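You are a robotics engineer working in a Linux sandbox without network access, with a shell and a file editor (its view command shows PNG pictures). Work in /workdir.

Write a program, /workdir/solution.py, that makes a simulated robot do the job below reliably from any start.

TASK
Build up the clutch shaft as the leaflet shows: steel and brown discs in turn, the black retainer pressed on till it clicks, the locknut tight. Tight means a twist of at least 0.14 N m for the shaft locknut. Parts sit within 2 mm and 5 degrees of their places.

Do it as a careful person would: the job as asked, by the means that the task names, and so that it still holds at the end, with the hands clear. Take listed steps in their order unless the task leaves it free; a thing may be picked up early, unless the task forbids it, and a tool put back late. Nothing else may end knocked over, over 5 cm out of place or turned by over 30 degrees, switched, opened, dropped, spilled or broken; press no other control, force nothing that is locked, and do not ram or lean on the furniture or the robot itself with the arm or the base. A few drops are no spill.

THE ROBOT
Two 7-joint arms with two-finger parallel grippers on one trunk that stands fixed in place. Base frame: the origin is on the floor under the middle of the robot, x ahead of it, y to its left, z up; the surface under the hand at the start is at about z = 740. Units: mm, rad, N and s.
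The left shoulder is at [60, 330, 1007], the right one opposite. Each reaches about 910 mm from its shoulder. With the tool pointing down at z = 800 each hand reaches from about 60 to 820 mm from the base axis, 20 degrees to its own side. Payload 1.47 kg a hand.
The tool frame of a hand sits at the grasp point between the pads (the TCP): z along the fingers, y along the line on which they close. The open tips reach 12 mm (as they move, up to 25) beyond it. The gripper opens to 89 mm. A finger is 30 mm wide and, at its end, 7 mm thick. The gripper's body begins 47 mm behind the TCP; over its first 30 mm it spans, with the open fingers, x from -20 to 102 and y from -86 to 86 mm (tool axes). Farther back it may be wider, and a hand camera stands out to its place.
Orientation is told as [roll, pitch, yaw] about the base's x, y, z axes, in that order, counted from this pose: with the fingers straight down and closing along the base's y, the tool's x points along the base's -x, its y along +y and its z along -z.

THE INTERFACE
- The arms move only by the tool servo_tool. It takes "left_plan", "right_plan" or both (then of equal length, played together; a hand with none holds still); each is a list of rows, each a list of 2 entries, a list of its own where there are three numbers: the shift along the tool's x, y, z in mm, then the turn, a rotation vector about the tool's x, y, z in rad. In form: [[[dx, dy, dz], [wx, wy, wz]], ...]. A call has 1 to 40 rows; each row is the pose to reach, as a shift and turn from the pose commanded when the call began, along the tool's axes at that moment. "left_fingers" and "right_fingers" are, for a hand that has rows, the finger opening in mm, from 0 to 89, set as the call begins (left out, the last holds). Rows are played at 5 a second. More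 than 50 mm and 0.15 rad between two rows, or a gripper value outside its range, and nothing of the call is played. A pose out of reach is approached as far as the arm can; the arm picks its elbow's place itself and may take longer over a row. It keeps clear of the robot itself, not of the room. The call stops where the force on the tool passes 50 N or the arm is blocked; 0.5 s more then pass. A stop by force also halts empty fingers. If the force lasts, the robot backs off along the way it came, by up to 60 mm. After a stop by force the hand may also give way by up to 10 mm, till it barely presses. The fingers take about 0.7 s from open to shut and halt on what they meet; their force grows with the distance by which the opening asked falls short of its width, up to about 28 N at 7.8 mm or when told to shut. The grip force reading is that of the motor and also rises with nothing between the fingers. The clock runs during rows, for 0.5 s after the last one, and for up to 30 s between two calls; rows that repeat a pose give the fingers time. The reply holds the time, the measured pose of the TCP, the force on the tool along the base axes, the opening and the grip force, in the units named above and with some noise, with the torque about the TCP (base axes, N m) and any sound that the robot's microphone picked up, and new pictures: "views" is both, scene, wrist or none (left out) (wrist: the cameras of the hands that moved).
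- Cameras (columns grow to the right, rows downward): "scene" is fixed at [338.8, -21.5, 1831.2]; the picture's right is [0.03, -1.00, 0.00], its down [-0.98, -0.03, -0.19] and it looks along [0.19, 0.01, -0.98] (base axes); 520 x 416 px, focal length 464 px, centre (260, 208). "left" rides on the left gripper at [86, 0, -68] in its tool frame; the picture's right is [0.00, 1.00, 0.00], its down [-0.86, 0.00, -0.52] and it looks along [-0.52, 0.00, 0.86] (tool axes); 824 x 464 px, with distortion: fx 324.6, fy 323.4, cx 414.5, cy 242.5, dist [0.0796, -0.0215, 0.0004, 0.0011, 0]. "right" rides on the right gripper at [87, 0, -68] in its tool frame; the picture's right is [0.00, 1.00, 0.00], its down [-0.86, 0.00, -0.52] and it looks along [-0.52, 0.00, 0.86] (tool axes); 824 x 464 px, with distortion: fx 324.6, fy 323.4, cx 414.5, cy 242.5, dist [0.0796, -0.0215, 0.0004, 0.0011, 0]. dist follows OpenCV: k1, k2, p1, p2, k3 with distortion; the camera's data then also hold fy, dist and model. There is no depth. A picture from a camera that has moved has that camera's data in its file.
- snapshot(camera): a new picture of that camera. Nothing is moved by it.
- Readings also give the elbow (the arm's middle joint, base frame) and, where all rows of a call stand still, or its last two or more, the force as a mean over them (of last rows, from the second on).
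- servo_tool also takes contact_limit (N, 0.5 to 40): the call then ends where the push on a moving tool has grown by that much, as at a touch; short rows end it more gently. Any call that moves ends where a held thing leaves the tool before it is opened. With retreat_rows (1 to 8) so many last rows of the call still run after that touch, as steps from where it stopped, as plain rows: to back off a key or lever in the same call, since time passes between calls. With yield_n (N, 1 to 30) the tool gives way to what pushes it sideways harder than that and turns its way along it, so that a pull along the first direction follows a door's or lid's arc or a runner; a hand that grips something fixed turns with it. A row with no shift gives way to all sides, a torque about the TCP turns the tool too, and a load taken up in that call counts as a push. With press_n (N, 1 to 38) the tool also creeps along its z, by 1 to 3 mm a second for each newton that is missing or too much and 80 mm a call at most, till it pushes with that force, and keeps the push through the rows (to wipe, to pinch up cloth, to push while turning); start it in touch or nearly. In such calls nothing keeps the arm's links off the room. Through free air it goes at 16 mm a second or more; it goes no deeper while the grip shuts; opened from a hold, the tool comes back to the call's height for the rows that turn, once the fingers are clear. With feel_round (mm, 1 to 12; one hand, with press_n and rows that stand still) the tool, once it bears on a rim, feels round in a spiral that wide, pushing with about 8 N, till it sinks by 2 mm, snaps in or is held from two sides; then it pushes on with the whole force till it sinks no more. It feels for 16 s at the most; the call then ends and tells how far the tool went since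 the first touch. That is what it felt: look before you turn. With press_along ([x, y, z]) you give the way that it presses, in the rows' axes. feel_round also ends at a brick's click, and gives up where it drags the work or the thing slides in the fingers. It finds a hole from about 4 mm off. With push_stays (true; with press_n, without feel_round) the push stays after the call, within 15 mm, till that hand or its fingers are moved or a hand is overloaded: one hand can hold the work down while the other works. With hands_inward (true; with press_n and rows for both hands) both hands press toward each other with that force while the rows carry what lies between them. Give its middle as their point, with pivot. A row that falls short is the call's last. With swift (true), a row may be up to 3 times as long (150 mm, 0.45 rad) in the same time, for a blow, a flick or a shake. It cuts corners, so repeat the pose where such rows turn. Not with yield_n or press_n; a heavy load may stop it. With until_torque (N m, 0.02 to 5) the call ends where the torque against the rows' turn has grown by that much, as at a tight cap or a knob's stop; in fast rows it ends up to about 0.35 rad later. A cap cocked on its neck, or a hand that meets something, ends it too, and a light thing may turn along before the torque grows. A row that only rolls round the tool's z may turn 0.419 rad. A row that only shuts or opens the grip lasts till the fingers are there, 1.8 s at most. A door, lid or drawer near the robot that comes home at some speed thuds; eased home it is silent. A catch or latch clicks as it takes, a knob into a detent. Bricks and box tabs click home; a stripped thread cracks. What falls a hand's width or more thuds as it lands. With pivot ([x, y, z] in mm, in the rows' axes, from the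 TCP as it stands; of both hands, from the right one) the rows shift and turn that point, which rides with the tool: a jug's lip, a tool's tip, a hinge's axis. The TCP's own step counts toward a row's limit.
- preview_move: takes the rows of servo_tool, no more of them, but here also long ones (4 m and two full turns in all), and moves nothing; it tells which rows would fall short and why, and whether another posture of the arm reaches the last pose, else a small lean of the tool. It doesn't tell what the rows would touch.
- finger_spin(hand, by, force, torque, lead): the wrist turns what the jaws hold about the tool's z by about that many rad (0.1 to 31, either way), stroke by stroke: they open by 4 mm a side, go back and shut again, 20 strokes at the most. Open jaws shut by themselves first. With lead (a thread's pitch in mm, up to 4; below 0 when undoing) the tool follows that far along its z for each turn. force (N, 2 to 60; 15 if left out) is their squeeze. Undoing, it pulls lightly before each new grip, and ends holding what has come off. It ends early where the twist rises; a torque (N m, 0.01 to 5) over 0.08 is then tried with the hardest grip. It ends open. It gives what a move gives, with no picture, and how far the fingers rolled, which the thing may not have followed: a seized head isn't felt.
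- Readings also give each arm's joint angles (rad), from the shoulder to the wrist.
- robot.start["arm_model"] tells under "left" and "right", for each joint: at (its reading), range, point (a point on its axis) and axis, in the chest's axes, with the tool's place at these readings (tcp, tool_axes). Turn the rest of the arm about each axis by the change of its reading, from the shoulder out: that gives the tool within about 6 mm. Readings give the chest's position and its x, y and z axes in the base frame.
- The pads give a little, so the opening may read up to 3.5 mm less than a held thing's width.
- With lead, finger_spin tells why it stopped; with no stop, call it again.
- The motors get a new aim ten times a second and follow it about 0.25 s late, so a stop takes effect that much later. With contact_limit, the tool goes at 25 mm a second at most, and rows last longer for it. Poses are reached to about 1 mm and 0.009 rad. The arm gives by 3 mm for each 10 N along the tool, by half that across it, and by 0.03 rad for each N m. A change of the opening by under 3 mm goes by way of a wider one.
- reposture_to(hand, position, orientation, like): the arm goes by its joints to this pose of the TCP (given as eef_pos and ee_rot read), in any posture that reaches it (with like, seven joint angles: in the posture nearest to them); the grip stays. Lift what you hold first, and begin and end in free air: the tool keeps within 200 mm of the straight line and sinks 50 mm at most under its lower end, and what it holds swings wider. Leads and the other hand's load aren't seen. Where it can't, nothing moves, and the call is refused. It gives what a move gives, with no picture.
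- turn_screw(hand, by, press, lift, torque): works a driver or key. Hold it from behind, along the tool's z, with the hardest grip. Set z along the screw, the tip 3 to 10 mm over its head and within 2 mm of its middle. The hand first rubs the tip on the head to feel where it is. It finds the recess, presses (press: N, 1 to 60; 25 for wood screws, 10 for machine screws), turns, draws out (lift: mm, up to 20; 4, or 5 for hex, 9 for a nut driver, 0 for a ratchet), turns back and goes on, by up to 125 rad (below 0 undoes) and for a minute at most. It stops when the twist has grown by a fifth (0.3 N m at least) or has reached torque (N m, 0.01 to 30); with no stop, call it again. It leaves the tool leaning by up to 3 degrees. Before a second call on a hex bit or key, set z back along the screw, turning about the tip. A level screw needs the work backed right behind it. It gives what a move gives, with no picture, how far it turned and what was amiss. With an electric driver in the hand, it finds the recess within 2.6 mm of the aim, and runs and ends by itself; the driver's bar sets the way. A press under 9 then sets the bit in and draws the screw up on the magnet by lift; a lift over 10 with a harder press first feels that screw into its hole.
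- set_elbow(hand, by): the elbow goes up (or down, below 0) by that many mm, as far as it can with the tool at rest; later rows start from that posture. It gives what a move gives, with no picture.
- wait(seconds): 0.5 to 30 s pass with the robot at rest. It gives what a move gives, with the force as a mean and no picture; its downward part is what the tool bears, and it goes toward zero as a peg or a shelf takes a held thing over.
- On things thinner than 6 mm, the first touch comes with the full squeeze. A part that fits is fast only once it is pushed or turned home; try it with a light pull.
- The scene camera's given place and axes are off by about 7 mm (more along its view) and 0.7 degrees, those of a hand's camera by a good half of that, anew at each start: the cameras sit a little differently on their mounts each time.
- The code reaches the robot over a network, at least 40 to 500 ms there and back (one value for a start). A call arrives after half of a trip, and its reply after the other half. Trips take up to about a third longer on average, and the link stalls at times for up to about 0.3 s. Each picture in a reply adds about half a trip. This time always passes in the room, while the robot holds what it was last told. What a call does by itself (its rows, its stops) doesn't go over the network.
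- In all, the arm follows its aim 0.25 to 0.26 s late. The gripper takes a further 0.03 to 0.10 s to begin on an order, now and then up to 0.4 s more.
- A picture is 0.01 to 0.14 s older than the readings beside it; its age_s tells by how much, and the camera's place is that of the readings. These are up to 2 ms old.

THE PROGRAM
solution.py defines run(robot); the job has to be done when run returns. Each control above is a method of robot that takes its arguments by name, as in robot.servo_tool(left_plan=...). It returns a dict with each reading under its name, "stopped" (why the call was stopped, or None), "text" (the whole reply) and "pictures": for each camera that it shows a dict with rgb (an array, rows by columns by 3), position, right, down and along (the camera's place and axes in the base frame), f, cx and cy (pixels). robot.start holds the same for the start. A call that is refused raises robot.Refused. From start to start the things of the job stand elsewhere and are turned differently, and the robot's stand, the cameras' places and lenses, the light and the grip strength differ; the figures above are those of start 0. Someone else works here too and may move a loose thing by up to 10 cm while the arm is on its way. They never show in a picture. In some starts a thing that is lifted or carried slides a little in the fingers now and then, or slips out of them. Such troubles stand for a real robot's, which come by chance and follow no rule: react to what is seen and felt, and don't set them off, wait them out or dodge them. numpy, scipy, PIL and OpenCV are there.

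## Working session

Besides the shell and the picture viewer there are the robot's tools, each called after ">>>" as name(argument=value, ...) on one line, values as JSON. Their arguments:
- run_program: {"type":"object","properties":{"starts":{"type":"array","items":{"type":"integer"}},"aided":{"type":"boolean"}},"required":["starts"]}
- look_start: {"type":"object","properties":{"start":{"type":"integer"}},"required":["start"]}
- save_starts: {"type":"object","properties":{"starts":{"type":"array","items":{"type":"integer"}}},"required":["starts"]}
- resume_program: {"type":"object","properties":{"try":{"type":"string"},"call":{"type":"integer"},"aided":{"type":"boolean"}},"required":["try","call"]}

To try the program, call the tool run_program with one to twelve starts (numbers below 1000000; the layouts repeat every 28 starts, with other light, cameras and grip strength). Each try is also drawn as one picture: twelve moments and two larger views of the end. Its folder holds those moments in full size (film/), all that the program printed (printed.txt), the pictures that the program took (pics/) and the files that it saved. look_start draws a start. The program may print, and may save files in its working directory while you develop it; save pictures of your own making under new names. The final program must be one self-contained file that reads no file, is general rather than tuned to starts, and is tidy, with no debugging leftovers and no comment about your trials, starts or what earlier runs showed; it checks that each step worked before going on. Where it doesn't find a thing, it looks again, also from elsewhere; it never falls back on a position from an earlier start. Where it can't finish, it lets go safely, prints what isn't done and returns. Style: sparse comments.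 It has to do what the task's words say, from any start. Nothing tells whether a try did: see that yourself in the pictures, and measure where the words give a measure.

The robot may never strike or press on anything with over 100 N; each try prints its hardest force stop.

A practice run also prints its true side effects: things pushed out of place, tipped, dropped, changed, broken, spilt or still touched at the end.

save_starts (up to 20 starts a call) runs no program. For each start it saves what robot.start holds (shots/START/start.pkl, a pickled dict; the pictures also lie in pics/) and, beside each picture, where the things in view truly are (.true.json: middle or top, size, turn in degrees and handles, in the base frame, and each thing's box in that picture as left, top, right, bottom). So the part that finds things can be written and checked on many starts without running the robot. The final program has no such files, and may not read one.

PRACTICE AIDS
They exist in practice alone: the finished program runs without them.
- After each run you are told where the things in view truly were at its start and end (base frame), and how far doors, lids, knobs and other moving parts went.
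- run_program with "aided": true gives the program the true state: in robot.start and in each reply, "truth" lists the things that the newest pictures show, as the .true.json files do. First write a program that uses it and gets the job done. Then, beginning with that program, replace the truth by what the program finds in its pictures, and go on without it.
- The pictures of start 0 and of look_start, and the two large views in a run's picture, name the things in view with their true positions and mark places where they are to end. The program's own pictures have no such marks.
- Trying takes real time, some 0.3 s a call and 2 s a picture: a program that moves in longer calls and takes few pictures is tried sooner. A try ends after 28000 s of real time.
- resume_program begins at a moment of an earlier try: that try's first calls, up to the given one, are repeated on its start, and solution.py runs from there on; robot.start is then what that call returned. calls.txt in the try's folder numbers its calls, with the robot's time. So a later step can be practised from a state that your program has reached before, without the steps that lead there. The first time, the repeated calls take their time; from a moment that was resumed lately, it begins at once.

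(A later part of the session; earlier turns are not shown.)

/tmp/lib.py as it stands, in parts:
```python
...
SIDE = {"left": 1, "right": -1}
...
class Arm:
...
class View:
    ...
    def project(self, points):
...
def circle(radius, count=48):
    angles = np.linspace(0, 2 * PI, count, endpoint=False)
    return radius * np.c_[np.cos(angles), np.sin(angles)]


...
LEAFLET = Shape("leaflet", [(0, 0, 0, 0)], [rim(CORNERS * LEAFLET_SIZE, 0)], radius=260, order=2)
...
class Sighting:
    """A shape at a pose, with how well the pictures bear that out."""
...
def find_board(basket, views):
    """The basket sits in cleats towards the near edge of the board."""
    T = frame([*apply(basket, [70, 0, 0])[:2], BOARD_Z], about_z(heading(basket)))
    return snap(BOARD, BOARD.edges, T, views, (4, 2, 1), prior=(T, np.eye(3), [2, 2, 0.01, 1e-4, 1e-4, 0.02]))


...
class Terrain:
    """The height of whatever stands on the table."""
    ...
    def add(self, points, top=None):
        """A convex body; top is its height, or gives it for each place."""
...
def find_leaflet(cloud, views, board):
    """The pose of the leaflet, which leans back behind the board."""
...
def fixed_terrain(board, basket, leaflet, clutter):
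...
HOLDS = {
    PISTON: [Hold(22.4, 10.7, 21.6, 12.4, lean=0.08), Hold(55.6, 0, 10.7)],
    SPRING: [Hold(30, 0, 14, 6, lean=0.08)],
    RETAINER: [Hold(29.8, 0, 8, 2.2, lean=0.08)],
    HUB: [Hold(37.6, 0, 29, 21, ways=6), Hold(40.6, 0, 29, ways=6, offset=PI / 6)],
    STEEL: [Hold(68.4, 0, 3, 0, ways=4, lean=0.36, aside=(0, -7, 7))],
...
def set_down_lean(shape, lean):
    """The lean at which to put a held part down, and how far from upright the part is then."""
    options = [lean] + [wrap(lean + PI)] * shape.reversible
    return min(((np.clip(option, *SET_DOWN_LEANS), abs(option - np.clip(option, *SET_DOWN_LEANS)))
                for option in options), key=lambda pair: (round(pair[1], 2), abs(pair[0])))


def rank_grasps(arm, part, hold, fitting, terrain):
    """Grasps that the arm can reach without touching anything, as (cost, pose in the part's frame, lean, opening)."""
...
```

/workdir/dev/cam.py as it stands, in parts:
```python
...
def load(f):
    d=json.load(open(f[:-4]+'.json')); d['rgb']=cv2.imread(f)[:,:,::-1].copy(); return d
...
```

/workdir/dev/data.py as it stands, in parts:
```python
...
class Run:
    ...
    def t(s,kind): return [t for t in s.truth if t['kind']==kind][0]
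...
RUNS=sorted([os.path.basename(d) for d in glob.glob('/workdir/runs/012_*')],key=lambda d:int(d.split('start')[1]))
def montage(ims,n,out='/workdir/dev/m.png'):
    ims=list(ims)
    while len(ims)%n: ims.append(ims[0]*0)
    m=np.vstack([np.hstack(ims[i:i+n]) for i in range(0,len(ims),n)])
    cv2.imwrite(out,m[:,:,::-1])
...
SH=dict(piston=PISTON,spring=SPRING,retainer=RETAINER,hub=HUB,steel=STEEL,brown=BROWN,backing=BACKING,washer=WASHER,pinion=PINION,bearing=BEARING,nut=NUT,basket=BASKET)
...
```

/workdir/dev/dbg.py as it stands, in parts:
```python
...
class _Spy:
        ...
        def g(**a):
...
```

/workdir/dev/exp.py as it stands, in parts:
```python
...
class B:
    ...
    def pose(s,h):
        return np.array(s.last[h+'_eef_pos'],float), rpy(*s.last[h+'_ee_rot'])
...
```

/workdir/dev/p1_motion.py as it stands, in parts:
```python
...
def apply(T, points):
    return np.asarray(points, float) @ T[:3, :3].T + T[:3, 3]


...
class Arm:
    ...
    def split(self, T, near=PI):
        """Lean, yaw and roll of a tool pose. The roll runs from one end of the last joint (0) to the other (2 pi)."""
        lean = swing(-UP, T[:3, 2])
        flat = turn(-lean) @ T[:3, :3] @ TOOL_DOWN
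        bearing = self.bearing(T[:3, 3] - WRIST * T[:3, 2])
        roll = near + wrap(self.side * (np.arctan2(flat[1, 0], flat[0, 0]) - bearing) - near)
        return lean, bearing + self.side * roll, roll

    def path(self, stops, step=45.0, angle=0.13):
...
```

```bash
cd /workdir; cat dev/p4_fit.py dev/p5_search.py
```

```text
# ---------------------------------------------------------------- fitting shapes to pictures

CAMERA_SWAY = 0.35


def outline(shape, edges, poses, view, blockers=()):
    """The edges of a shape in several poses as a view sees them: points, pixels, normals and visible lengths."""
    R, p = poses[:, :3, :3], poses[:, None, :3, 3]
    eye = (view.eye - p) @ R
    points, tangents = (np.broadcast_to(edges[:, k:k + 3], (len(poses), len(edges), 3)) for k in (0, 3))
    face, side, length = edges[:, 6:].T
    ray = eye - points
    wall_shows = (ray[..., 0] * edges[:, 4] - ray[..., 1] * edges[:, 3]) * side > 0
    weight = np.maximum(np.clip(4 * face * unit(ray)[..., 2] - 0.4, 0, 1), wall_shows * (side > 0))
    weight = np.maximum(weight, wall_shows * np.clip(4 * abs(unit(ray)[..., 2]) - 0.4, 0, 1)) * length
    away, towards = np.hypot(eye[..., 0], eye[..., 1]), np.arctan2(eye[..., 1], eye[..., 0])
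    for _, radius, low, high in shape.rings:
        count = int((high - low) / 3)
        if count > 1 and radius < 40:
            z = np.tile(low + (np.arange(count) + 0.5) * (high - low) / count, 2)
            angle = towards + np.arccos(radius / np.maximum(away, radius)) * np.repeat([-1, 1], count)
            flank = np.stack([radius * np.cos(angle), radius * np.sin(angle), z + 0 * angle], -1)
            points, tangents = np.concatenate([points, flank], 1), np.concatenate([tangents, 0 * flank + UP], 1)
            weight = np.concatenate([weight, (away > radius) * np.full(2 * count, (high - low) / count)], 1)
    weight = weight * ~hidden(points, eye, shape.rings)
    points, tangents = points @ R.swapaxes(1, 2) + p, tangents @ R.swapaxes(1, 2)
    for rings, T in blockers:
        weight = weight * ~hidden(apply(inverse(T), points), apply(inverse(T), view.eye), rings)
    pixels = view.project(points)
    step = (view.project(points + 0.2 * tangents) - pixels) / 0.2
    weight = weight * np.linalg.norm(step, axis=-1) * view.sample(view.clear, pixels)
    return points, pixels, unit(step)[..., ::-1] * [1, -1], weight


def support(shape, edges, poses, views, blur=0, shifts=np.zeros((1, 3)), blockers=()):
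    """Edge length (px) that the pictures confirm, and the length that should show, for each pose and shift."""
    found, expected = np.zeros((len(poses), len(shifts))), np.zeros((len(poses), 1))
    centre = poses[:, :3, 3].mean(0)
    for view in views:
        _, pixels, normal, weight = outline(shape, edges, poses, view, blockers)
        owner, k = np.nonzero(weight)
        if not len(k):
            continue
        moves = (view.project(centre + shifts) - view.project(centre)).astype(np.float32)
        field = view.sample(view.edge_field(blur * view.scale(centre)), pixels[owner, k, None].astype(np.float32) + moves)
        nx, ny = normal[owner, k].T
        doubled = (np.c_[nx * nx - ny * ny, 2 * nx * ny] * weight[owner, k, None]).astype(np.float32)
        agreement = field[..., 0] * doubled[:, :1] + field[..., 1] * doubled[:, 1:]
        owners, firsts = np.unique(owner, return_index=True)
        found[owners] += np.add.reduceat(agreement, firsts)
        expected[:, 0] += weight.sum(1)
    return found, expected


def nearest_edges(view, pixels, normal, span, blur=0):
    """How far along its normal each pixel is from an edge, and how sure that edge is."""
    offsets = np.linspace(-1.6 * span, 1.6 * span, 25)
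    field = view.sample(view.gradient(max(blur, span / 3.5)), pixels[:, None] + offsets[:, None] * normal[:, None])
    strength = np.linalg.norm(np.einsum("nkcd,nd->nkc", field.reshape(*field.shape[:2], 2, 2), normal), axis=2)
    aligned = (strength / (np.linalg.norm(field, axis=2) + 1e-6)) ** 4
    peak = (strength[:, 1:-1] >= strength[:, :-2]) & (strength[:, 1:-1] > strength[:, 2:])
    merit = peak * (np.sqrt(strength) * aligned * np.exp(-0.5 * (offsets / span) ** 2))[:, 1:-1]
    n, k = np.arange(len(merit)), merit.argmax(1) + 1
    a, b, c = strength[n, k - 1], strength[n, k], strength[n, k + 1]
    gap = offsets[k] + (offsets[1] - offsets[0]) * np.clip((a - c) / (2 * (a - 2 * b + c) - 1e-9), -0.5, 0.5)
    return gap, (merit.max(1) > 0) * aligned[n, k] * b / (b + 0.02)


def snap(shape, edges, T, views, reaches, blockers=(), prior=None):
    """Moves a pose till its edges lie on those in the pictures. prior: a pose, axes, and the spread along them."""
    size = 6 + 2 * len(views)
    sway = np.zeros((len(views), 2))
    for reach in reaches:
        rows = []
        for n, view in enumerate(views):
            points, pixels, normal, weight = (v[0] for v in outline(shape, edges, T[None], view, blockers))
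            points, pixels, normal, weight = (v[weight > 0] for v in (points, pixels, normal, weight))
            if len(weight) < 4:
                continue
            scale = view.scale(T[:3, 3])
            span = max(1.2, reach * scale)
            gap, sure = nearest_edges(view, pixels + sway[n] * scale, normal, span,
                                      shape.grain * scale * (edges is shape.rough and shape.grain > 1))
            slope = np.stack([((view.project(points + 0.1 * e) - pixels) * normal).sum(1) / 0.1 for e in np.eye(3)], 1)
            row = np.zeros((len(gap), size))
            row[:, :6], row[:, 6 + 2 * n:8 + 2 * n] = np.c_[slope, np.cross(points - T[:3, 3], slope)], normal * scale
            rows.append(np.c_[row, gap, np.full(len(gap), 0.45 * span), sure * weight / 8])
        if not rows:
            break
        rows = np.concatenate(rows)
        J, (gap, slack, weight) = rows[:, :size], rows[:, size:].T
        firm = CAMERA_SWAY ** -2 if len(views) > 1 else 1e4
        stiffness = np.diag([0.01] * 3 + [3.0] * 3 + [firm] * (size - 6))
        pull = np.r_[np.zeros(6), -firm * sway.ravel()]
        if shape.radius < 40 and (not shape.order or edges is shape.rough):
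            stiffness[3:6, 3:6] += 1e6 * np.outer(T[:3, 2], T[:3, 2])
        if prior is not None:
            guess, axes, spread = prior
            axes = np.kron(np.eye(2), axes)
            firmness = axes @ np.diag(np.array(spread, float) ** -2) @ axes.T
            stiffness[:6, :6] += firmness
            pull[:6] = firmness @ np.r_[guess[:3, 3] - T[:3, 3], turn_vector(guess[:3, :3] @ T[:3, :3].T)]
        step = np.zeros(size)
        for _ in range(4):
            w = weight / (1 + ((gap - J @ step) / slack) ** 2) / slack ** 2
            step = np.linalg.solve(J.T @ (J * w[:, None]) + stiffness, J.T @ (w * gap) + pull)
        T = frame(T[:3, 3] + step[:3], turn(step[3:6]) @ T[:3, :3])
        sway += step[6:].reshape(-1, 2)
    return T


def best_turn(shape, T, views, blockers=()):
    angles = np.linspace(0, 2 * PI / shape.order, max(8, 120 // shape.order), endpoint=False)
    poses = np.array([T @ frame(R=about_z(angle)) for angle in angles])
    shifts = np.array(list(product((0, -1.2, 1.2), repeat=3))) if shape.grain > 1 else np.zeros((1, 3))
    found, _ = support(shape, shape.edges, poses, views, 0.35, shifts, blockers)
    k, n = np.unravel_index(found.argmax(), found.shape)
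    return shifted(poses[k], shifts[n])


class Sighting:
    """A shape at a pose, with how well the pictures bear that out."""

    def __init__(self, shape, T, views, blockers=()):
        if shape.reversible and T[2, 2] < 0:
            T = T @ frame(R=turn([PI, 0, 0]))
        self.shape, self.pose, self.place = shape, T, T[:3, 3]
        self.tilt = angle_between(T[:3, 2], UP)
        found, expected = np.zeros(3), np.zeros(3)
        sways = np.array(list(product((0, -0.5, 0.5), repeat=2)))
        for view in views:
            _, pixels, normal, weight = (v[0] for v in outline(shape, shape.edges, T[None], view, blockers))
            angle = 2 * np.arctan2(normal[:, 1], normal[:, 0])
            field = view.sample(view.edge_field(0), pixels + view.scale(self.place) * sways[:, None])
            agreement = weight * (field[..., 0] * np.cos(angle) + field[..., 1] * np.sin(angle))
            main = np.angle(weight @ np.exp(1j * angle))
            sector = np.round((angle - main) * 3 / (2 * PI)).astype(int) % 3
            found += np.bincount(sector, agreement[agreement.sum(1).argmax()], 3)
            expected += np.bincount(sector, weight, 3)
        self.length = expected.sum()
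        self.match = (found.sum() / (self.length + 30) + (found / (expected + 10)).min()) / 2


def polish(shape, T, views, blockers=(), prior=None):
    T = snap(shape, shape.rough, T, views, (2.5, 1.8, 1.2), blockers, prior)
    if shape.order:
        T = best_turn(shape, T, views, blockers)
    return Sighting(shape, snap(shape, shape.edges, T, views, (1.2, 0.8, 0.5, 0.4), blockers, prior), views, blockers)


# ---------------------------------------------------------------- finding things

# Colours as the logarithms of red and of blue over green, against the grey of the table.
TINTS = {"grey": (0.02, -0.05), "black": (0.0, 0.0), "wood": (0.19, -0.28), "green": (-0.38, -0.35),
         "brown": (0.37, -0.46), "brass": (0.2, -0.54), "blue": (-0.42, 0.48)}
BOARD_Z, PEG_Z = TABLE_Z + 12, TABLE_Z + 21


def table_colour(views):
    colours = np.concatenate([view.colours[::6, ::6][view.clear[::6, ::6] > 0] for view in views])
    grey = np.array([0.0, 0.0, -0.03])
    for within in (0.16, 0.1):
        grey = np.median(colours[np.linalg.norm(colours[:, 1:] - grey[1:], axis=1) < within], axis=0)
    return grey


def colour_fits(shape, T, views, blockers=()):
    samples = []
    for view in views:
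        points = apply(T, shape.face)
        pixels = view.project(points)
        eye = apply(inverse(T), view.eye)
        seen = ~hidden(shape.face, eye, shape.rings) & (view.sample(view.clear, pixels) > 0) & (abs(unit(eye)[2]) > 0.2)
        for rings, place in blockers:
            seen &= ~hidden(apply(inverse(place), points), apply(inverse(place), view.eye), rings)
        samples.append(view.sample(view.colours, pixels)[seen] - view.grey)
    samples = np.concatenate(samples)
    if len(samples) < 4:
        return False
    names = np.array(list(TINTS))
    nearest = names[np.linalg.norm(samples[:, None, 1:] - list(TINTS.values()), axis=2).argmin(1)]
    light = np.median(samples[:, 0])
    if shape.tint == "black":
        return np.isin(nearest, ("grey", "black")).mean() > 0.5 and light < -0.3
    if shape.tint == "grey":
        return np.isin(nearest, ("grey", "black")).mean() > 0.5 and light > (-0.5 if shape is STEEL else -0.9)
    return (nearest == shape.tint).mean() > 0.3


def grid(xs, ys, z=0.0):
    return np.stack([*np.meshgrid(xs, ys, indexing="ij"), np.full((len(xs), len(ys)), z)], -1)


def roundness(views, points, inner, outer):
    """For a grid of points: how well the edges between two distances from each run all the way round it."""
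    pitch = points[1, 0, 0] - points[0, 0, 0]
    steps = np.arange(-int(outer / pitch), int(outer / pitch) + 1) * pitch
    x, y = np.meshgrid(steps, steps, indexing="ij")
    radius, angle = np.hypot(x, y), np.arctan2(y, x)
    band = ((radius >= inner) & (radius <= outer)) / np.maximum(radius, 1)
    band /= band.sum()
    total, weights = 0, 0.05
    for view in views:
        pixels = view.project(points)
        field = view.sample(view.edge_field(0.8), pixels)
        normal = np.sqrt(field[..., 0] + 1j * field[..., 1])
        slope = [normal.real * step[..., 0] + normal.imag * step[..., 1] for step in np.gradient(pixels, axis=(0, 1))]
        level = (abs(normal) ** 2 * np.exp(2j * np.arctan2(slope[1], slope[0]))).astype(np.complex64)
        seen = cv2.filter2D(view.sample(view.clear, pixels).astype(np.float32), -1, band)
        weight = seen ** 4 * (300 / np.linalg.norm(points - view.eye, axis=2)) ** 3
        total, weights = total + level * weight, weights + weight
    level = (total / weights).astype(np.complex64)
    sectors = []
    for k in range(6):
        kernel = 6 * band * (abs(wrap(angle - k * PI / 3)) < PI / 6)
        sectors.append(cv2.filter2D(level.real.copy(), -1, kernel * np.cos(2 * angle))
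                       + cv2.filter2D(level.imag.copy(), -1, kernel * np.sin(2 * angle)))
    return cv2.GaussianBlur(np.sort(sectors, axis=0)[:4].mean(0), (0, 0), 1)


def round_spots(views, points, inner, outer, count):
    score = np.max([roundness(views, points + lift * UP, inner, outer) for lift in (-8, 6)], axis=0)
    window = np.ones((2 * int(0.6 * outer / (points[1, 0, 0] - points[0, 0, 0])) + 1,) * 2)
    peaks = (score >= cv2.dilate(score, window)) & (score > 0)
    return points[peaks][np.argsort(-score[peaks])][:count]


def views_of(place, radius, views, count=4):
    """The views that show a place best."""
    ring = place + np.c_[circle(radius, 12), np.zeros(12)]
    worth = [view.sample(view.clear, view.project(ring)).mean() ** 2 * (view.eye[2] - place[2]) ** 0.5
             / np.linalg.norm(view.eye - place) ** 1.5 for view in views]
    return [views[k] for k in np.argsort(worth)[::-1][:count] if worth[k] > 0.35 * max(worth)]


def attitudes(most):
    """Ways to lie, about 15 degrees apart, tilted by at most so many degrees."""
    turns = []
    for tilt in np.radians(np.arange(0, most + 1, 15)):
        count = max(1, int(round(22 * np.sin(tilt))))
        turns += [about_z(2 * PI * k / count) @ turn([tilt, 0, 0]) for k in range(count)]
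    return turns


def merit(sighting):
    return (sighting.match / sighting.shape.crispness - 0.15) * np.sqrt(sighting.length)


def best_of(shape, poses, views, shifts, tries, blockers=(), prior=None):
    """Tries all poses with all shifts roughly, and the most promising ones closely."""
    poses = np.array(poses)
    found, expected = support(shape, shape.rough, poses, views, shape.grain, shifts, blockers)
    scores = (found - 0.2 * expected) / np.sqrt(expected + 30)
    starts = []
    for k in np.argsort(-scores.max(1)):
        T = shifted(poses[k], shifts[scores[k].argmax()])
        if all(distance(T, other) > 5 or angle_between(T[:3, 2], other[:3, 2]) > 0.4 for other in starts):
            starts.append(T)
        if len(starts) == tries:
            break
    sightings = [polish(shape, T, views, blockers, prior) for T in starts if colour_fits(shape, T, views, blockers)]
    return max((s for s in sightings if colour_fits(shape, s.pose, views, blockers)), key=merit, default=None)


def search_at(shape, place, views, levels, within=12, most=180, tries=3, blockers=()):
    """The best fit of a shape that rests near a place on one of the levels."""
    turns = attitudes(min(most, 90 if shape.reversible else 180))
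    poses = [frame([*place[:2], level + shape.depth(R)], R) for R in turns for level in levels]
    steps = np.arange(-within, within + 0.1, 2.0)
    shifts = grid(steps, steps).reshape(-1, 3)
    return best_of(shape, poses, views, shifts[np.linalg.norm(shifts, axis=1) <= within + 1], tries, blockers)


def find_basket(views):
    area = grid(np.arange(330, 860, 4.0), np.arange(-480, 480, 4.0), BOARD_Z + 25)
    steps = np.arange(-18, 19, 3.0)
    shifts, sightings = grid(steps, steps).reshape(-1, 3), []
    for spot in round_spots(views, area, 25, 60, 14):
        near = views_of(spot, 70, views, 5)
        poses = np.array([frame([*spot[:2], BOARD_Z + BASKET.height / 2], about_z(angle))
                          for angle in np.radians(np.arange(-45, 45, 5))])
        found, _ = support(BASKET, BASKET.rough, poses, near, 1.4, shifts)
        k, n = np.unravel_index(found.argmax(), found.shape)
        T = snap(BASKET, BASKET.edges, shifted(poses[k], shifts[n]), near, (3, 2, 1.2, 0.8, 0.5))
        sightings.append(Sighting(BASKET, T, near))
    return max(sightings, key=lambda s: s.match, default=None)


def find_board(basket, views):
    """The basket sits in cleats towards the near edge of the board."""
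    T = frame([*apply(basket, [70, 0, 0])[:2], BOARD_Z], about_z(heading(basket)))
    return snap(BOARD, BOARD.edges, T, views, (4, 2, 1), prior=(T, np.eye(3), [2, 2, 0.01, 1e-4, 1e-4, 0.02]))


def overlap(a, b):
    return np.linalg.norm(a.place - b.place) < 0.75 * max(a.shape.radius, b.shape.radius) + 3


def find_parts(wanted, views, area, known):
    """Looks all over an area for the wanted shapes; what is known already is left out."""
    found, wanted = [], list(wanted)
    spots = {large: round_spots(views, area, *((15, 32) if large else (5, 18)), 40) for large in (False, True)}
    for most, enough in ((0, 0.52), (60, 0.48), (180, 0.22)):
        sightings = []
        for shape in dict.fromkeys(wanted):
            for spot in spots[shape.radius > 20]:
                if any(np.linalg.norm((spot - s.place)[:2]) < 0.8 * s.shape.radius + 4 for s in known + found):
                    continue
                near = views_of(spot, shape.radius, views)
                if near and tint_near(shape, spot, near[0]):
                    levels = (TABLE_Z, BOARD_Z) + (PEG_Z,) * (most == 0)
                    sightings.append(search_at(shape, spot, near, levels, most=most, tries=1 + most // 60))
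        sightings = [s for s in sightings if s and s.match > enough * s.shape.crispness and rests(s)]
        for sighting in sorted(sightings, key=merit, reverse=True):
            if sighting.shape in wanted and not any(overlap(sighting, other) for other in known + found):
                wanted.remove(sighting.shape)
                found.append(sighting)
    return found


def settled(sighting, views, blockers=()):
    """The fit again, now knowing that the part lies on the table, the board or a peg."""
    shape, T = sighting.shape, sighting.pose
    for _ in range(2):
        flat = np.sin(angle_between(T[:3, 2], UP)) < 0.12
        R = turn(swing(T[:3, 2], UP * np.sign(T[2, 2]))) @ T[:3, :3] if flat else T[:3, :3]
        lowest = T[2, 3] - shape.depth(R)
        level = min((TABLE_Z, BOARD_Z) + (PEG_Z,) * (shape in PEGGED), key=lambda z: abs(z - lowest))
        if abs(level - lowest) > 4:
            return sighting
        guess = shifted(frame(T[:3, 3], R), (level - lowest) * UP)
        spread = [5, 5, 0.15, 0.004, 0.004, 0.3] if flat else [5, 5, 0.5, 0.2, 0.2, 0.3]
        T = snap(shape, shape.edges, T, views, (1.2, 0.8, 0.5, 0.4), blockers, (guess, np.eye(3), spread))
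    better = Sighting(shape, T, views, blockers)
    return better if better.match > 0.85 * sighting.match else sighting


def rests(sighting):
    return TABLE_Z - 4 < sighting.place[2] - sighting.shape.depth(sighting.pose[:3, :3]) < PEG_Z + 6


def tint_near(shape, place, view):
    steps = np.linspace(-1, 1, 25) * (shape.radius + 6)
    colours = view.sample(view.colours, view.project(place + grid(steps, steps))) - view.grey
    if shape.tint == "black":
        return (colours[..., 0] < -0.3).mean() > 0.05
    return (np.linalg.norm(colours[..., 1:] - TINTS[shape.tint], axis=-1) < 0.15).mean() > 0.01
```

```bash
cd /workdir; cat dev/p6_plan.py dev/t_plan.py dev/data.py dev/dbg.py dev/collect.py
```

```text
# ---------------------------------------------------------------- obstacles

def hand_points(opening):
    """Points on the fingers and on the body of a gripper, in its tool frame."""
    half, tip = opening / 2, tip_reach(opening)
    section = [(0, 0), (3.5, 0), (7, 0), (0, 8), (8.5, 8), (0, 17), (10.5, 17), (13, 27), (20, 38), (30, 52)]
    fingers = [(x, side * (half + y), tip - back) for x in (-15, -7.5, 0, 7.5, 15) for side in (-1, 1)
               for y, back in section]
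    wide = max(56, half + 42)
    body = [(x, y, z) for z in (-47, -77) for x in (-20, -7, 7, 20) for y in np.linspace(-wide, wide, 11)]
    body += [(x, y, z) for z in (-47, -77, -105) for x in (38, 54, 70, 86, 102) for y in np.linspace(-42, 42, 7)]
    body += [(x, y, z) for z in (-105, -140, -180, -220, -260) for x, y in circle(46, 12)]
    return np.array(fingers), np.array(body)


class Terrain:
    """The height of whatever stands on the table."""

    CORNER, PITCH = np.array([100.0, -900.0]), 2.0

    def __init__(self, heights=None):
        self.heights = np.full((560, 900), TABLE_Z, np.float32) if heights is None else heights.copy()

    def add(self, points, top=None):
        """A convex body; top is its height, or gives it for each place."""
        cells = (points[:, :2] - self.CORNER) / self.PITCH
        mask = np.zeros(self.heights.shape, np.uint8)
        cv2.fillConvexPoly(mask, cv2.convexHull(np.round(cells[:, ::-1]).astype(np.int32)), 1)
        cells = np.nonzero(mask)
        top = top(np.stack(cells, 1) * self.PITCH + self.CORNER) if callable(top) else top or points[:, 2].max()
        self.heights[cells] = np.maximum(self.heights[cells], top)

    def add_round(self, place, radius, top):
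        self.add(place[:2] + circle(radius, 24), top)

    @cached_property
    def grown(self):
        return [cv2.dilate(self.heights, cv2.getStructuringElement(cv2.MORPH_ELLIPSE, (n, n))) for n in (3, 9)]

    def under(self, points, heights):
        cells = np.round((points[..., :2] - self.CORNER) / self.PITCH).astype(int)
        return heights[np.clip(cells[..., 0], 0, len(heights) - 1), np.clip(cells[..., 1], 0, heights.shape[1] - 1)]

    def above(self, poses, points, wide=True):
        points = points @ poses[:, :3, :3].swapaxes(1, 2) + poses[:, None, :3, 3]
        return (points[..., 2] - self.under(points, self.grown[wide])).min(1)

    def clearance(self, poses, opening, load=None):
        points = np.concatenate(hand_points(opening) + (() if load is None else (load,)))
        return self.above(np.asarray(poses), points)


def find_leaflet(cloud, views, board):
    """The pose of the leaflet, which leans back behind the board."""
    local = apply(inverse(board), cloud)
    points = cloud[(local[:, 0] > 150) & (abs(local[:, 1]) < 330) & (local[:, 2] > 25)]
    if len(points) < 30:
        return None
    trios = points[np.random.default_rng(0).integers(len(points), size=(300, 3))]
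    normals = unit(np.cross(trios[:, 1] - trios[:, 0], trios[:, 2] - trios[:, 0]))
    near = (abs(normals @ points.T - (normals * trios[:, 0]).sum(1)[:, None]) < 3) & normals.any(1)[:, None]
    points = points[near[near.sum(1).argmax()]]
    middle = points.mean(0)
    normal = np.linalg.svd(points - middle, full_matrices=False)[2][2]
    normal *= np.sign(normal[2])
    across = unit(np.cross(UP, normal))
    uphill = np.cross(normal, across)
    middle += across * np.percentile((points - middle) @ across, [1, 99]).mean()
    middle += uphill * ((TABLE_Z - middle[2]) / uphill[2] + LEAFLET_SIZE[1])
    T = frame(middle, np.c_[across, uphill, normal])
    shifts = np.arange(-60, 61, 2.0)[:, None] * across
    poses = np.array([shifted(T, shift) for shift in shifts])
    return poses[support(LEAFLET, LEAFLET.edges, poses, views, 1.5)[0].argmax()]


def fixed_terrain(board, basket, leaflet, clutter):
    terrain = Terrain()
    terrain.add(apply(board, BOARD.edges[:, :3]), BOARD_Z)
    for side in (-1, 1):
        terrain.add(apply(board, [(x, side * y, 0) for x in (-600, 600) for y in (520, 1100)]), TABLE_Z + 165)
    terrain.add(apply(board, [(x, y, 0) for x in (390, 800) for y in (-900, 900)]), TABLE_Z + 330)
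    if leaflet is None:
        terrain.add(apply(board, [(x, y, 0) for x in (160, 400) for y in (-240, 240)]), TABLE_Z + 270)
    else:
        corners = apply(leaflet, [(x, y, 0) for x, y in product(*((-half - 4, half + 4) for half in LEAFLET_SIZE))])
        terrain.add(corners, lambda xy: leaflet[2, 3] + 4 - (xy - leaflet[:2, 3]) @ leaflet[:2, 2] / leaflet[2, 2])
    for point in clutter:
        terrain.add_round(point, 14, point[2] + 8)
    terrain.add(apply(basket, np.c_[SQUARE * 70 / 55, np.zeros(4)]), BOARD_Z + 12)
    for _, radius, _, high in BASKET.rings[1:]:
        terrain.add_round(basket[:3, 3], radius + 1, BOARD_Z + BASKET.height / 2 + high)
    return terrain


# ---------------------------------------------------------------- ways to hold a part

class Hold:
    """The pads bear on a band of the part's side. tips: where they end, above the part's foot, when it is fitted."""

    def __init__(self, width, low, high, tips=None, ways=24, offset=0.0, lean=0.14, aside=(0,)):
        self.width, self.low, self.high, self.tips = width, low, high, tips
        self.angles = offset + 2 * PI * np.arange(ways) / ways
        self.lean, self.aside = lean, aside


HOLDS = {
    PISTON: [Hold(22.4, 10.7, 21.6, 12.4, lean=0.08), Hold(55.6, 0, 10.7)],
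    SPRING: [Hold(30, 0, 14, 6, lean=0.08)],
    RETAINER: [Hold(29.8, 0, 8, 2.2, lean=0.08)],
    HUB: [Hold(37.6, 0, 29, 21, ways=6), Hold(40.6, 0, 29, ways=6, offset=PI / 6)],
    STEEL: [Hold(68.4, 0, 3, 0, ways=4, lean=0.36, aside=(0, -7, 7))],
    BROWN: [Hold(55.2, 0, 3, 0, lean=0.36, aside=(0, -5, 5, -9, 9))],
    BACKING: [Hold(68.4, 0, 8, 2.5, ways=4, lean=0.36, aside=(0, -7, 7))],
    WASHER: [Hold(28, 0, 3, -0.3, lean=0.08)],
    PINION: [Hold(51, 0, 16, 6, lean=0.22)],
    BEARING: [Hold(31.8, 0, 10, 3, lean=0.14)],
    NUT: [Hold(21.4, 2.5, 14, 4.5, ways=6, lean=0), Hold(28, 0, 2.5)],
}
SET_DOWN_LEANS = (-1.2, 0.25)


class Grasps:
    """Poses of the tool in a part's frame: either those that can fit it, or all that merely hold it."""

    def __init__(self, shape, hold, fitting):
        middle, tip = (hold.low + hold.high) / 2, tip_reach(hold.width)
        if fitting:
            leans = [lean for lean in np.arange(-5, 6) * 0.07 if abs(lean) <= hold.lean + 1e-6]
            ways = [(lean, aside, (middle - hold.tips - higher) * np.cos(lean), 0.3 * abs(higher) + 0.04 * abs(aside))
                    for lean, aside, higher in product(leans, hold.aside, (0, -0.8, 0.8, 1.4))]
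        else:
            ways = [(lean, aside, deep, 0.04 * abs(aside)) for lean, aside, deep in product(
                np.radians(np.arange(-180, 180, 7.5)), (0, -4, 4, -8, 8), (-4, -1, 1, 2.5, 4.5, 7, 10, 14))]
        lean, aside, deep, cost = np.array(ways).T
        axis = np.c_[-np.sin(lean), 0 * lean, -np.cos(lean)]
        centre = np.c_[aside, 0 * lean, tip - deep]
        line = centre[:, None] + np.linspace(-0.5, 0.5, 15)[:, None] * (hold.high - hold.low) * axis[:, None]
        covered = ((abs(line[..., 0]) < 12) & (tip - line[..., 2] >= 3 * abs(axis[:, :1]))).mean(1) * (hold.high - hold.low)
        good = covered >= min(0.45 * (hold.high - hold.low), 4.5)
        R = Rotation.from_rotvec(np.outer(lean, [0, -1, 0])).as_matrix() @ TOOL_DOWN
        poses = np.tile(np.eye(4), (len(R), 1, 1))
        poses[:, :3, :3], poses[:, :3, 3] = R, (middle - shape.height / 2) * UP - np.einsum("nij,nj->ni", R, centre)
        points = hand_points(hold.width)[0] @ R.swapaxes(1, 2) + poses[:, None, :3, 3]
        for _, outer, low, high in shape.rings[shape.rings[:, 1] > hold.width / 2 + 1]:
            good &= ~((np.linalg.norm(points[..., :2], axis=2) < outer + 5)
                      & (points[..., 2] > low - 0.8) & (points[..., 2] < high + 0.8)).any(1)
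        if not fitting:
            cost = cost + 1.5 * np.maximum(0, 1 - covered / min(hold.high - hold.low, 9)) + 0.1 * np.maximum(0, 5 - deep)
        self.poses = np.concatenate([frame(R=about_z(angle)) @ poses[good] for angle in hold.angles])
        self.lean, self.cost = (np.tile(values[good], len(hold.angles)) for values in (lean, cost))


def backed(poses, by):
    return poses @ frame([0, 0, -by])


def set_down_lean(shape, lean):
    """The lean at which to put a held part down, and how far from upright the part is then."""
    options = [lean] + [wrap(lean + PI)] * shape.reversible
    return min(((np.clip(option, *SET_DOWN_LEANS), abs(option - np.clip(option, *SET_DOWN_LEANS)))
                for option in options), key=lambda pair: (round(pair[1], 2), abs(pair[0])))


def rank_grasps(arm, part, hold, fitting, terrain):
    """Grasps that the arm can reach without touching anything, as (cost, pose in the part's frame, lean, opening)."""
    grasps = Grasps(part.shape, hold, fitting)
    poses = part.pose @ grasps.poses
    cost = grasps.cost + np.maximum(arm.strain(poses), arm.strain(backed(poses, 45)))
    cost += 0.8 * np.arccos(np.clip(-poses[:, 2, 2], -1, 1)) + 2 * abs(poses[:, 2, 1]) * (not fitting)
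    keep = np.nonzero((cost < 50) & (poses[:, 2, 2] < -0.3))[0]
    ranked = []
    for spare in (14, 8):
        opening = min(89, hold.width + spare)
        tips = np.concatenate([hand_points(width)[0] for width in (hold.width, opening)])
        room = terrain.above(poses[keep], tips, wide=False)
        some, room = keep[room > 0.5], room[room > 0.5]
        body = np.min([terrain.above(backed(poses[some], by), hand_points(opening)[1]) for by in (0, 45)], axis=0)
        way_in = np.min([terrain.above(backed(poses[some], by), tips, wide=False) for by in (10, 25, 45)], axis=0)
        extra = 0.4 * np.maximum(0, 2.2 - room) + 0.05 * np.maximum(0, 20 - body) + 0.1 * (14 - spare)
        ranked += [(cost[k] + more, grasps.poses[k], grasps.lean[k], opening)
                   for k, more, fine in zip(some, extra, (body > 4) & (way_in > 2)) if fine]
    return sorted(ranked, key=lambda entry: entry[0])


def viewpoints(arm, place, terrain, distances=(185, 230, 290), room=30):
    """Poses from which the hand camera sees a place, with their eyes and costs."""
    bearing, poses, costs = arm.bearing(place), [], []
    for roll, lean, row, away in product(np.arange(0.8, 5.6, 0.39), (0, 0.3, 0.6, -0.25), (-0.35, -0.1, 0.2), distances):
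        R = about_z(bearing) @ turn([0, -lean, 0]) @ about_z(arm.side * roll) @ TOOL_DOWN
        poses.append(frame(place - R @ apply(View.MOUNT, away * unit([0, row, 1])), R))
        costs.append(away / 100 + 0.5 * abs(lean))
    poses = np.array(poses)
    costs = np.array(costs) + arm.strain(poses) + 100 * (terrain.clearance(poses, 89) < room)
    return poses[costs < 50], (poses @ View.MOUNT)[costs < 50, :3, 3], costs[costs < 50]
from data import *
class Rb: pass
for d in [RUNS[int(a)] for a in sys.argv[1:]] or RUNS:
    r=Run(d); rb=Rb(); rb.start=pickle.load(open(f"/workdir/shots/{d.split('start')[1]}/start.pkl",'rb')); arms=[Arm(rb,h) for h in SIDE]
    F=pickle.load(open(r.dir+'/found.pkl','rb')); N={s.name:s for s in SH.values()}
    basket=F[0][1]; board=find_board(basket,r.survey); cloud=np.concatenate([r.cal[h][1] for h in SIDE]); t0=time.time()
    leaf=find_leaflet(cloud,r.survey,board); tl=r.t('leaflet')
    out=f"{d} board {board[:3,3]-r.t('board')['centre']} leaf {leaf[:3,3]-tl['centre']} {leaf[:3,2]}"
    fx=fixed_terrain(board,basket,leaf,[]); parts=[Sighting(N[n],T,[]) for n,T in F[1:]]
    for p in parts:
        tr=Terrain(fx.heights)
        for q in parts:
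            if q is not p: tr.add(apply(q.pose,q.shape.hull))
        best=None
        for fitting in (True,False):
            c=[(g[0]+(0 if fitting else 3*set_down_lean(p.shape,g[2])[1]),a.name,h.width,g) for a in arms for h in HOLDS[p.shape][:1 if fitting else 9] for g in rank_grasps(a,p,h,fitting,tr)[:300]]
            if c: best=min(c,key=lambda x:x[0]); break
        if best is None: out+=f'\n   {p.shape.name} {p.place.round()} T{np.degrees(p.tilt):.0f} NONE'
        elif not fitting or best[0]>1.5:
            T=p.pose@best[3][1]; out+=f"\n   {p.shape.name} {p.place.round()} T{np.degrees(p.tilt):.0f} {'fit' if fitting else 'RELAY'} c {best[0]:.1f} {best[1]} w{best[2]} lean {np.degrees(best[3][2]):.0f} z {T[:3,2]}"
    print(out,round(time.time()-t0))
import sys,glob,pickle,os,re,time
src=''.join(open(f).read() for f in sorted(glob.glob('/workdir/dev/p[0-9]_*.py')))
open('/tmp/lib.py','w').write(src)
exec(compile(src,'/tmp/lib.py','exec'))
np.set_printoptions(precision=2,suppress=True,linewidth=170)
KEYS=dict(piston='piston',spring='return spring',retainer='retainer',hub='hub',steel='steel disc',brown='brown',backing='backing',washer='washer',pinion='pinion',bearing='bearing',nut='locknut',basket='basket',board='board',leaflet='leaflet')
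def kind_of(name):
    for k,v in KEYS.items():
        if v in name: return k
class Run:
    def __init__(s,d,recal=False):
        s.dir=d if '/' in d else f'/workdir/runs/{d}'
        s.S=pickle.load(open(s.dir+'/shots.pkl','rb')); s.views=[]; off=dict(left=0,right=0); cnt=dict(left=0,right=0)
        for i,x in enumerate(s.S):
            p=dict(x['pic']); p['rgb']=cv2.imdecode(p['rgb'],1)
            h=x['cam']; e=np.array(x['read'][h+'_eef_pos'])-View(p,0,np.zeros(6)).tool[:3,3]; cnt[h]=min(cnt[h]+1,4); off[h]=off[h]+(e-off[h])/cnt[h]
            v=View(p,x['read'][h+'_grip_width'],np.zeros(6),off[h]); v.cam=x['cam']; v.tag=x['tag']; v.read=x['read']; v.i=i
            v.truth=[dict(t,kind=kind_of(t['name'])) for t in x['truth'] or [] if kind_of(t['name'])]
            s.views.append(v)
        c=s.dir+'/cal.pkl'
        if recal or not os.path.exists(c):
            pickle.dump({h:calibrate([v for v in s.views if v.cam==h and v.tag=='survey']) for h in SIDE},open(c,'wb'))
        s.cal=pickle.load(open(c,'rb'))
        for v in s.views: v.remount(s.cal[v.cam][0])
        s.survey=[v for v in s.views if v.tag=='survey']
        for h in SIDE:
            g=table_colour([v for v in s.survey if v.cam==h])
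            for v in s.views:
                if v.cam==h: v.grey=g
        s.truth={}
        for v in s.survey:
            for t in v.truth:
                if 'size' in t: s.truth[t['name'],t['centre'][0]//20,t['centre'][1]//20]=t
        s.truth=list(s.truth.values())
    def t(s,kind): return [t for t in s.truth if t['kind']==kind][0]
    def looks(s,kind): return [v for v in s.views if kind_of(v.tag)==kind]
    def drop(s):
        for v in s.views: v.fields={}
RUNS=sorted([os.path.basename(d) for d in glob.glob('/workdir/runs/012_*')],key=lambda d:int(d.split('start')[1]))
def montage(ims,n,out='/workdir/dev/m.png'):
    ims=list(ims)
    while len(ims)%n: ims.append(ims[0]*0)
    m=np.vstack([np.hstack(ims[i:i+n]) for i in range(0,len(ims),n)])
    cv2.imwrite(out,m[:,:,::-1])
def crop(v,c,r=40,size=240,draw=None,gamma=1.0):
    uv=v.project(c); rad=r*v.K[0,0]/((np.array(c)-v.eye)@v.axes[:,2]); k=size/(2*rad)
    M=np.array([[k,0,size/2-k*uv[0]],[0,k,size/2-k*uv[1]]])
    im=cv2.warpAffine(v.rgb,M,(size,size),flags=cv2.INTER_CUBIC)
    if gamma!=1: im=(255*(im/255.)**gamma).astype(np.uint8)
    for pts,col in draw or []:
        for q in v.project(pts)@M[:,:2].T+M[:,2]: cv2.circle(im,(int(q[0]*16),int(q[1]*16)),10,col,-1,cv2.LINE_AA,4)
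    return im

SH=dict(piston=PISTON,spring=SPRING,retainer=RETAINER,hub=HUB,steel=STEEL,brown=BROWN,backing=BACKING,washer=WASHER,pinion=PINION,bearing=BEARING,nut=NUT,basket=BASKET)
def overlay(v,shape,T,r=None,size=220,blockers=(),gamma=.8):
    P,uv,n,w=outline(shape,shape.edges,T[None],v,blockers)
    return crop(v,T[:3,3],r or shape.radius*1.2+5,size,[(P[0][w[0]>0],(255,0,0))],gamma)
def tpose(t): return frame(t['centre'],about_z(np.radians(t['yaw'])))


import pickle as _pk, time as _tm, traceback as _tb
_LOG=open('log.txt','w')
def log(*a): print(*a,file=_LOG,flush=True)
class _Spy:
    def __init__(s,r):
        s.__dict__.update(r=r,shots=[],last=r.start,tag='',n=0)
    def __getattr__(s,k):
        f=getattr(s.r,k)
        if k in('start','Refused'): return f
        def g(**a):
            s.__dict__['n']+=1
            try: r=f(**a)
            except s.r.Refused as e:
                log('      REFUSED',k,e); raise
            if 'time_s' in r: s.__dict__['last']=r
            L=s.last
            if k=='preview_move':
                if 'short' in r['text']: log(f'      #{s.n} preview',r['text'][:170].replace('\n',' '))
            elif k!='snapshot':
                h=a.get('hand') or ('left' if 'left_plan' in a else 'right')
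                extra=' | '.join(l for l in r['text'].split('\n') if not l.startswith(('left','right','chest','time'))).split('; the commanded')[0].replace('the force on the tool changed by as much as was asked','touch')
                log(f"      #{s.n} {L['time_s']:.0f}s",h[0],k[:5],L[h+'_eef_pos'],L[h+'_ee_rot'],'F',L[h+'_contact_force'],'w',L[h+'_grip_width'],L[h+'_grasp_force'],'q7',L[h+'_joint angles'][6],extra)
            for c,p in r.get('pictures',{}).items():
                q=dict(p); q['rgb']=cv2.imencode('.png',p['rgb'])[1]
                s.shots.append(dict(cam=c,pic=q,n=s.n,tag=s.tag,truth=r.get('truth'),read={x:y for x,y in L.items() if x not in('pictures','truth','text')}))
                log(f'      #{s.n} pic {len(s.shots)-1} {c}')
            return r
        return g
    def save(s): _pk.dump(s.shots,open('shots.pkl','wb'))
SURVEY=[((400,300,1030),0.3,-0.15),((450,100,1020),0.0,0.0),((590,60,1000),1.1,0.0),((660,140,990),0.05,0.0),((720,200,1000),0.3,0.45),((670,380,990),0.5,0.0),((560,230,1010),1.9,0.0),((500,280,1020),3.1,0.0)]
def run(robot):
    robot=_Spy(robot)
    arms={h:Arm(robot,h) for h in SIDE}
    def park(a): a.move(tool_pose([330,a.side*450,1020],a.side*1.0))
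    for a in arms.values(): park(a)
    truth={}
    for a in arms.values():
        for p,yaw,lean in SURVEY:
            robot.__dict__['tag']='survey'
            ok=a.move(tool_pose([p[0],p[1]*a.side,p[2]],yaw*a.side,lean),rest=1,fingers=89)
            if not ok: print('SHORT',a.name,p)
            a.look()
            for t in robot.shots[-1]['truth']:
                if 'size' in t: truth[t['name']]=t
        park(a)
    B=truth['clutch basket']['centre']
    for a in arms.values():
        for k,t in truth.items():
            if not any(w in k for w in ('piston','spring','hub','pinion','bearing','nut','disc','washer','basket')): continue
            c=np.array(t['centre'])
            if (c[1]>B[1])!=(a.side>0) and 'basket' not in k: continue
            near=np.hypot(*(c-B)[:2])<170
            robot.__dict__['tag']=k
            az=a.bearing(c)
            for rho,z in ((1.5,915),(0.5,905),(0.5,850))[:2 if near or 'disc' in k or c[0]>B[0]+200 else 3]:
                opts=[]
                for lean in (0,.25,.5):
                    for back in range(0,200,10):
                        T=frame([c[0]-back*np.cos(az),c[1]-back*np.sin(az),z],about_z(az)@turn([0,-lean,0])@about_z(a.side*rho)@TOOL_DOWN)
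                        if a.slack(T)>15 and T[0,3]<B[0]+(250 if rho<1 else 230): opts.append((np.linalg.norm(apply(T,[86,0,-68])-c)+40*lean,lean,T)); break
                T=min(opts,key=lambda o:o[0])[2]
                if not a.move(T,rest=1): print('SHORT',k)
                a.look()
            if z<900: a.move(shifted(T,[-20,0,55]))
        park(a)
    robot.save()
```

```bash
cd /workdir/dev; cat > t_plan.py <<'E'
from data import *
class Rb: pass
for d in [RUNS[int(a)] for a in sys.argv[1:]] or RUNS:
    r=Run(d); rb=Rb(); rb.start=pickle.load(open(f"/workdir/shots/{d.split('start')[1]}/start.pkl",'rb')); arms=[Arm(rb,h) for h in SIDE]
    F=pickle.load(open(r.dir+'/found.pkl','rb')); N={s.name:s for s in SH.values()}
    basket=F[0][1]; board=find_board(basket,r.survey); cloud=np.concatenate([r.cal[h][1] for h in SIDE]); t0=time.time()
    leaf=find_leaflet(cloud,r.survey,board); B=np.array(r.t('basket')['centre'])
    out=f"{d} basket {B} board {board[:3,3]-B} leaf {leaf[:3,3]-B} {leaf[:3,2]}"
    fx=fixed_terrain(board,basket,leaf,[]); parts=[Sighting(N[n],T,[]) for n,T in F[1:]]
    for p in parts:
        tr=Terrain(fx.heights)
        for q in parts:
            if q is not p: tr.add(apply(q.pose,q.shape.hull))
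        best=None
        for fitting in (True,False):
            c=[(g[0]+(0 if fitting else 3*set_down_lean(p.shape,g[2])[1]),a.name,h.width,g) for a in arms for h in HOLDS[p.shape][:1 if fitting else 9] for g in rank_grasps(a,p,h,fitting,tr)[:300]]
            if c: best=min(c,key=lambda x:x[0]); break
        if best is None: out+=f'\n   {p.shape.name} {p.place.round()} T{np.degrees(p.tilt):.0f} NONE'
        elif not fitting or best[0]>1.5:
            T=p.pose@best[3][1]; out+=f"\n   {p.shape.name} {p.place.round()} T{np.degrees(p.tilt):.0f} {'fit' if fitting else 'RELAY'} c {best[0]:.1f} {best[1]} w{best[2]} lean {np.degrees(best[3][2]):.0f} z {T[:3,2]}"
    print(out,round(time.time()-t0))
E
export OMP_NUM_THREADS=1; (python t_plan.py 0 1 2 3 4 > /tmp/a.txt 2>&1 &  python t_plan.py 5 6 7 8 9 > /tmp/b.txt 2>&1; wait); cat /tmp/a.txt /tmp/b.txt
```

```text
012_start0 basket [555. -20. 811.] board [ 70.55   0.47 -59.01] leaf [323.24 -15.32  71.06] [-0.87  0.    0.5 ] 2
012_start1 basket [ 555. -120.  811.] board [ 70.45   0.32 -59.01] leaf [321.42 -14.72  70.98] [-0.87  0.01  0.5 ]
   locknut [ 643. -161.  758.] T2 RELAY c 0.6 right w21.4 lean 0 z [ 0.03 -0.02 -1.  ]
   pinion [ 796. -459.  754.] T15 RELAY c 0.4 right w51 lean -30 z [ 0.25  0.03 -0.97] 3
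012_start3 basket [555.  80. 811.] board [ 70.77   0.37 -59.01] leaf [323.21 -18.56  71.16] [-0.87 -0.    0.5 ]
   hub [819. 346. 754.] T1 fit c 1.8 left w37.6 lean -8 z [ 0.16  0.02 -0.99] 2
012_start5 basket [555.  80. 811.] board [ 70.53   0.44 -59.01] leaf [312.07  -0.36  71.23] [-0.87  0.    0.5 ]
   bearing [748.  74. 757.] T3 fit c 1.5 left w31.8 lean 8 z [ 0.09  0.02 -1.  ]
   hub [807. 338. 754.] T4 RELAY c 1.0 left w40.6 lean -45 z [ 0.58 -0.34 -0.74] 2
012_start12 basket [ 555. -120.  811.] board [ 70.8   -0.23 -59.01] leaf [323.02   6.67  71.18] [-0.87 -0.02  0.5 ]
   bearing [ 815. -441.  745.] T5 RELAY c 2.6 right w31.8 lean -22 z [ 0.24 -0.2  -0.95]
   spring [806. 169. 748.] T1 RELAY c 1.0 left w30 lean -22 z [ 0.36 -0.11 -0.93] 2
012_start15 basket [555. -20. 811.] board [ 70.87   0.31 -59.01] leaf [321.78 -13.51  70.85] [-0.86  0.    0.5 ]
   retainer [893. 234. 744.] T1 NONE
   hub [ 790. -361.  757.] T17 RELAY c 0.7 right w37.6 lean -30 z [ 0.26 -0.07 -0.96] 2
012_start20 basket [ 555. -120.  811.] board [ 71.05  -0.06 -59.01] leaf [311.9    0.46  71.3 ] [-0.87 -0.    0.5 ]
   retainer [629. 253. 750.] T28 RELAY c 3.1 left w29.8 lean 22 z [-0.23 -0.2  -0.95]
   spring [742. 260. 756.] T37 RELAY c 0.6 left w30 lean 15 z [-0.02 -0.38 -0.92] 3
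012_start22 basket [555. -20. 811.] board [ 71.25   0.19 -59.01] leaf [322.89 -14.1   71.08] [-0.87  0.01  0.5 ]
   bearing [ 852. -329.  745.] T5 RELAY c 3.5 right w31.8 lean -22 z [ 0.33 -0.03 -0.94]
   spring [460. 330. 747.] T2 RELAY c 0.3 left w30 lean 0 z [-0.01 -0.03 -1.  ] 2
012_start26 basket [555.  30. 811.] board [ 70.65   1.12 -59.01] leaf [312.36   0.4   70.78] [-0.86 -0.    0.5 ]
   retainer [860. 327. 743.] T0 NONE
   spring [558. 416. 747.] T2 RELAY c 0.6 left w30 lean 7 z [ 0.02  0.09 -1.  ]
   locknut [ 534. -377.  746.] T178 RELAY c 5.3 right w28 lean -165 z [ 0.09 -0.21 -0.97]
   pinion [ 787. -281.  756.] T19 RELAY c 0.8 right w51 lean -45 z [ 0.44  0.05 -0.9 ] 3
012_start27 basket [605. -70. 811.] board [ 70.54  -0.19 -59.  ] leaf [315.48 -12.76  70.86] [-0.86  0.01  0.5 ]
   spring [563. 317. 754.] T88 RELAY c 0.6 left w30 lean -68 z [-0.05  0.34 -0.94] 2
```

View /workdir/start0/pics/000_scene.png

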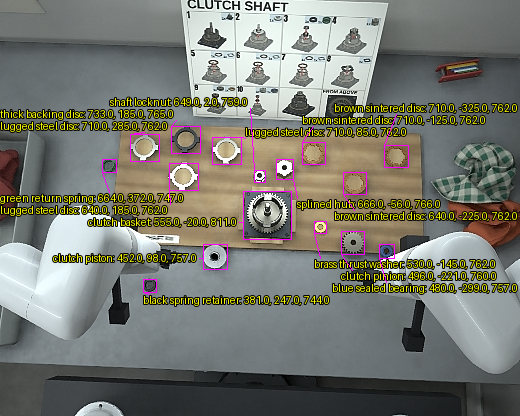

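```bash
cd /workdir; python - <<'E'
import json,glob
for s in range(28):
    f=glob.glob(f'shots/{s}/**/*scene*.true.json',recursive=True)
    d=json.load(open(f[0])); 
    L=d if isinstance(d,list) else d.get('things',d)
    if s==0: print(L[:2] if isinstance(L,list) else list(L)[:5]); print([x['name'] for x in L])
    B=[x for x in L if 'basket' in x['name']][0]['centre']
    print(s,B,[(x['name'],[round(a-b) for a,b in zip(x['centre'],B)],x.get('size'),x.get('yaw')) for x in L if 'leaf' in x['name']])
E
cd dev; cat > /tmp/t.py <<'E'
import sys; sys.path.insert(0,'/workdir/dev')
from data import *
ims=[]
for k in (0,3,5,8):
    r=Run(RUNS[k]); F=pickle.load(open(r.dir+'/found.pkl','rb')); basket=F[0][1]; board=find_board(basket,r.survey); cloud=np.concatenate([r.cal[h][1] for h in SIDE])
    leaf=find_leaflet(cloud,r.survey,board)
    for i in (4,12):
        v=r.survey[i]; im=v.rgb.copy()
        for q in v.project(apply(leaf,LEAFLET.edges[:,:3])): cv2.circle(im,(int(q[0]),int(q[1])),2,(255,0,0),-1)
        ims.append(cv2.resize(im,None,fx=.75,fy=.75,interpolation=cv2.INTER_AREA))
montage(ims,2)
E
python /tmp/t.py
```

```text
[{'name': 'clutch piston', 'centre': [452.0, 98.0, 757.0], 'size': [56.0, 56.0, 22.0], 'yaw': 17.0, 'tilt': 14, 'foot_top_z': [738.0, 776.0], 'box': [203, 244, 227, 269]}, {'name': 'green return spring', 'centre': [664.0, 372.0, 747.0], 'size': [30.0, 29.0, 14.0], 'yaw': 15.0, 'tilt': 0, 'foot_top_z': [740.0, 754.0], 'box': [102, 159, 116, 172]}]
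['clutch piston', 'green return spring', 'splined hub', 'lugged steel disc', 'brown sintered disc', 'lugged steel disc', 'brown sintered disc', 'lugged steel disc', 'brown sintered disc', 'thick backing disc', 'brass thrust washer', 'clutch pinion', 'blue sealed bearing', 'black spring retainer', 'shaft locknut', 'clutch basket']
0 [555.0, -20.0, 811.0] []Traceback (most recent call last):
  File "<stdin>", line 7, in <module>
IndexError: list index out of range
```

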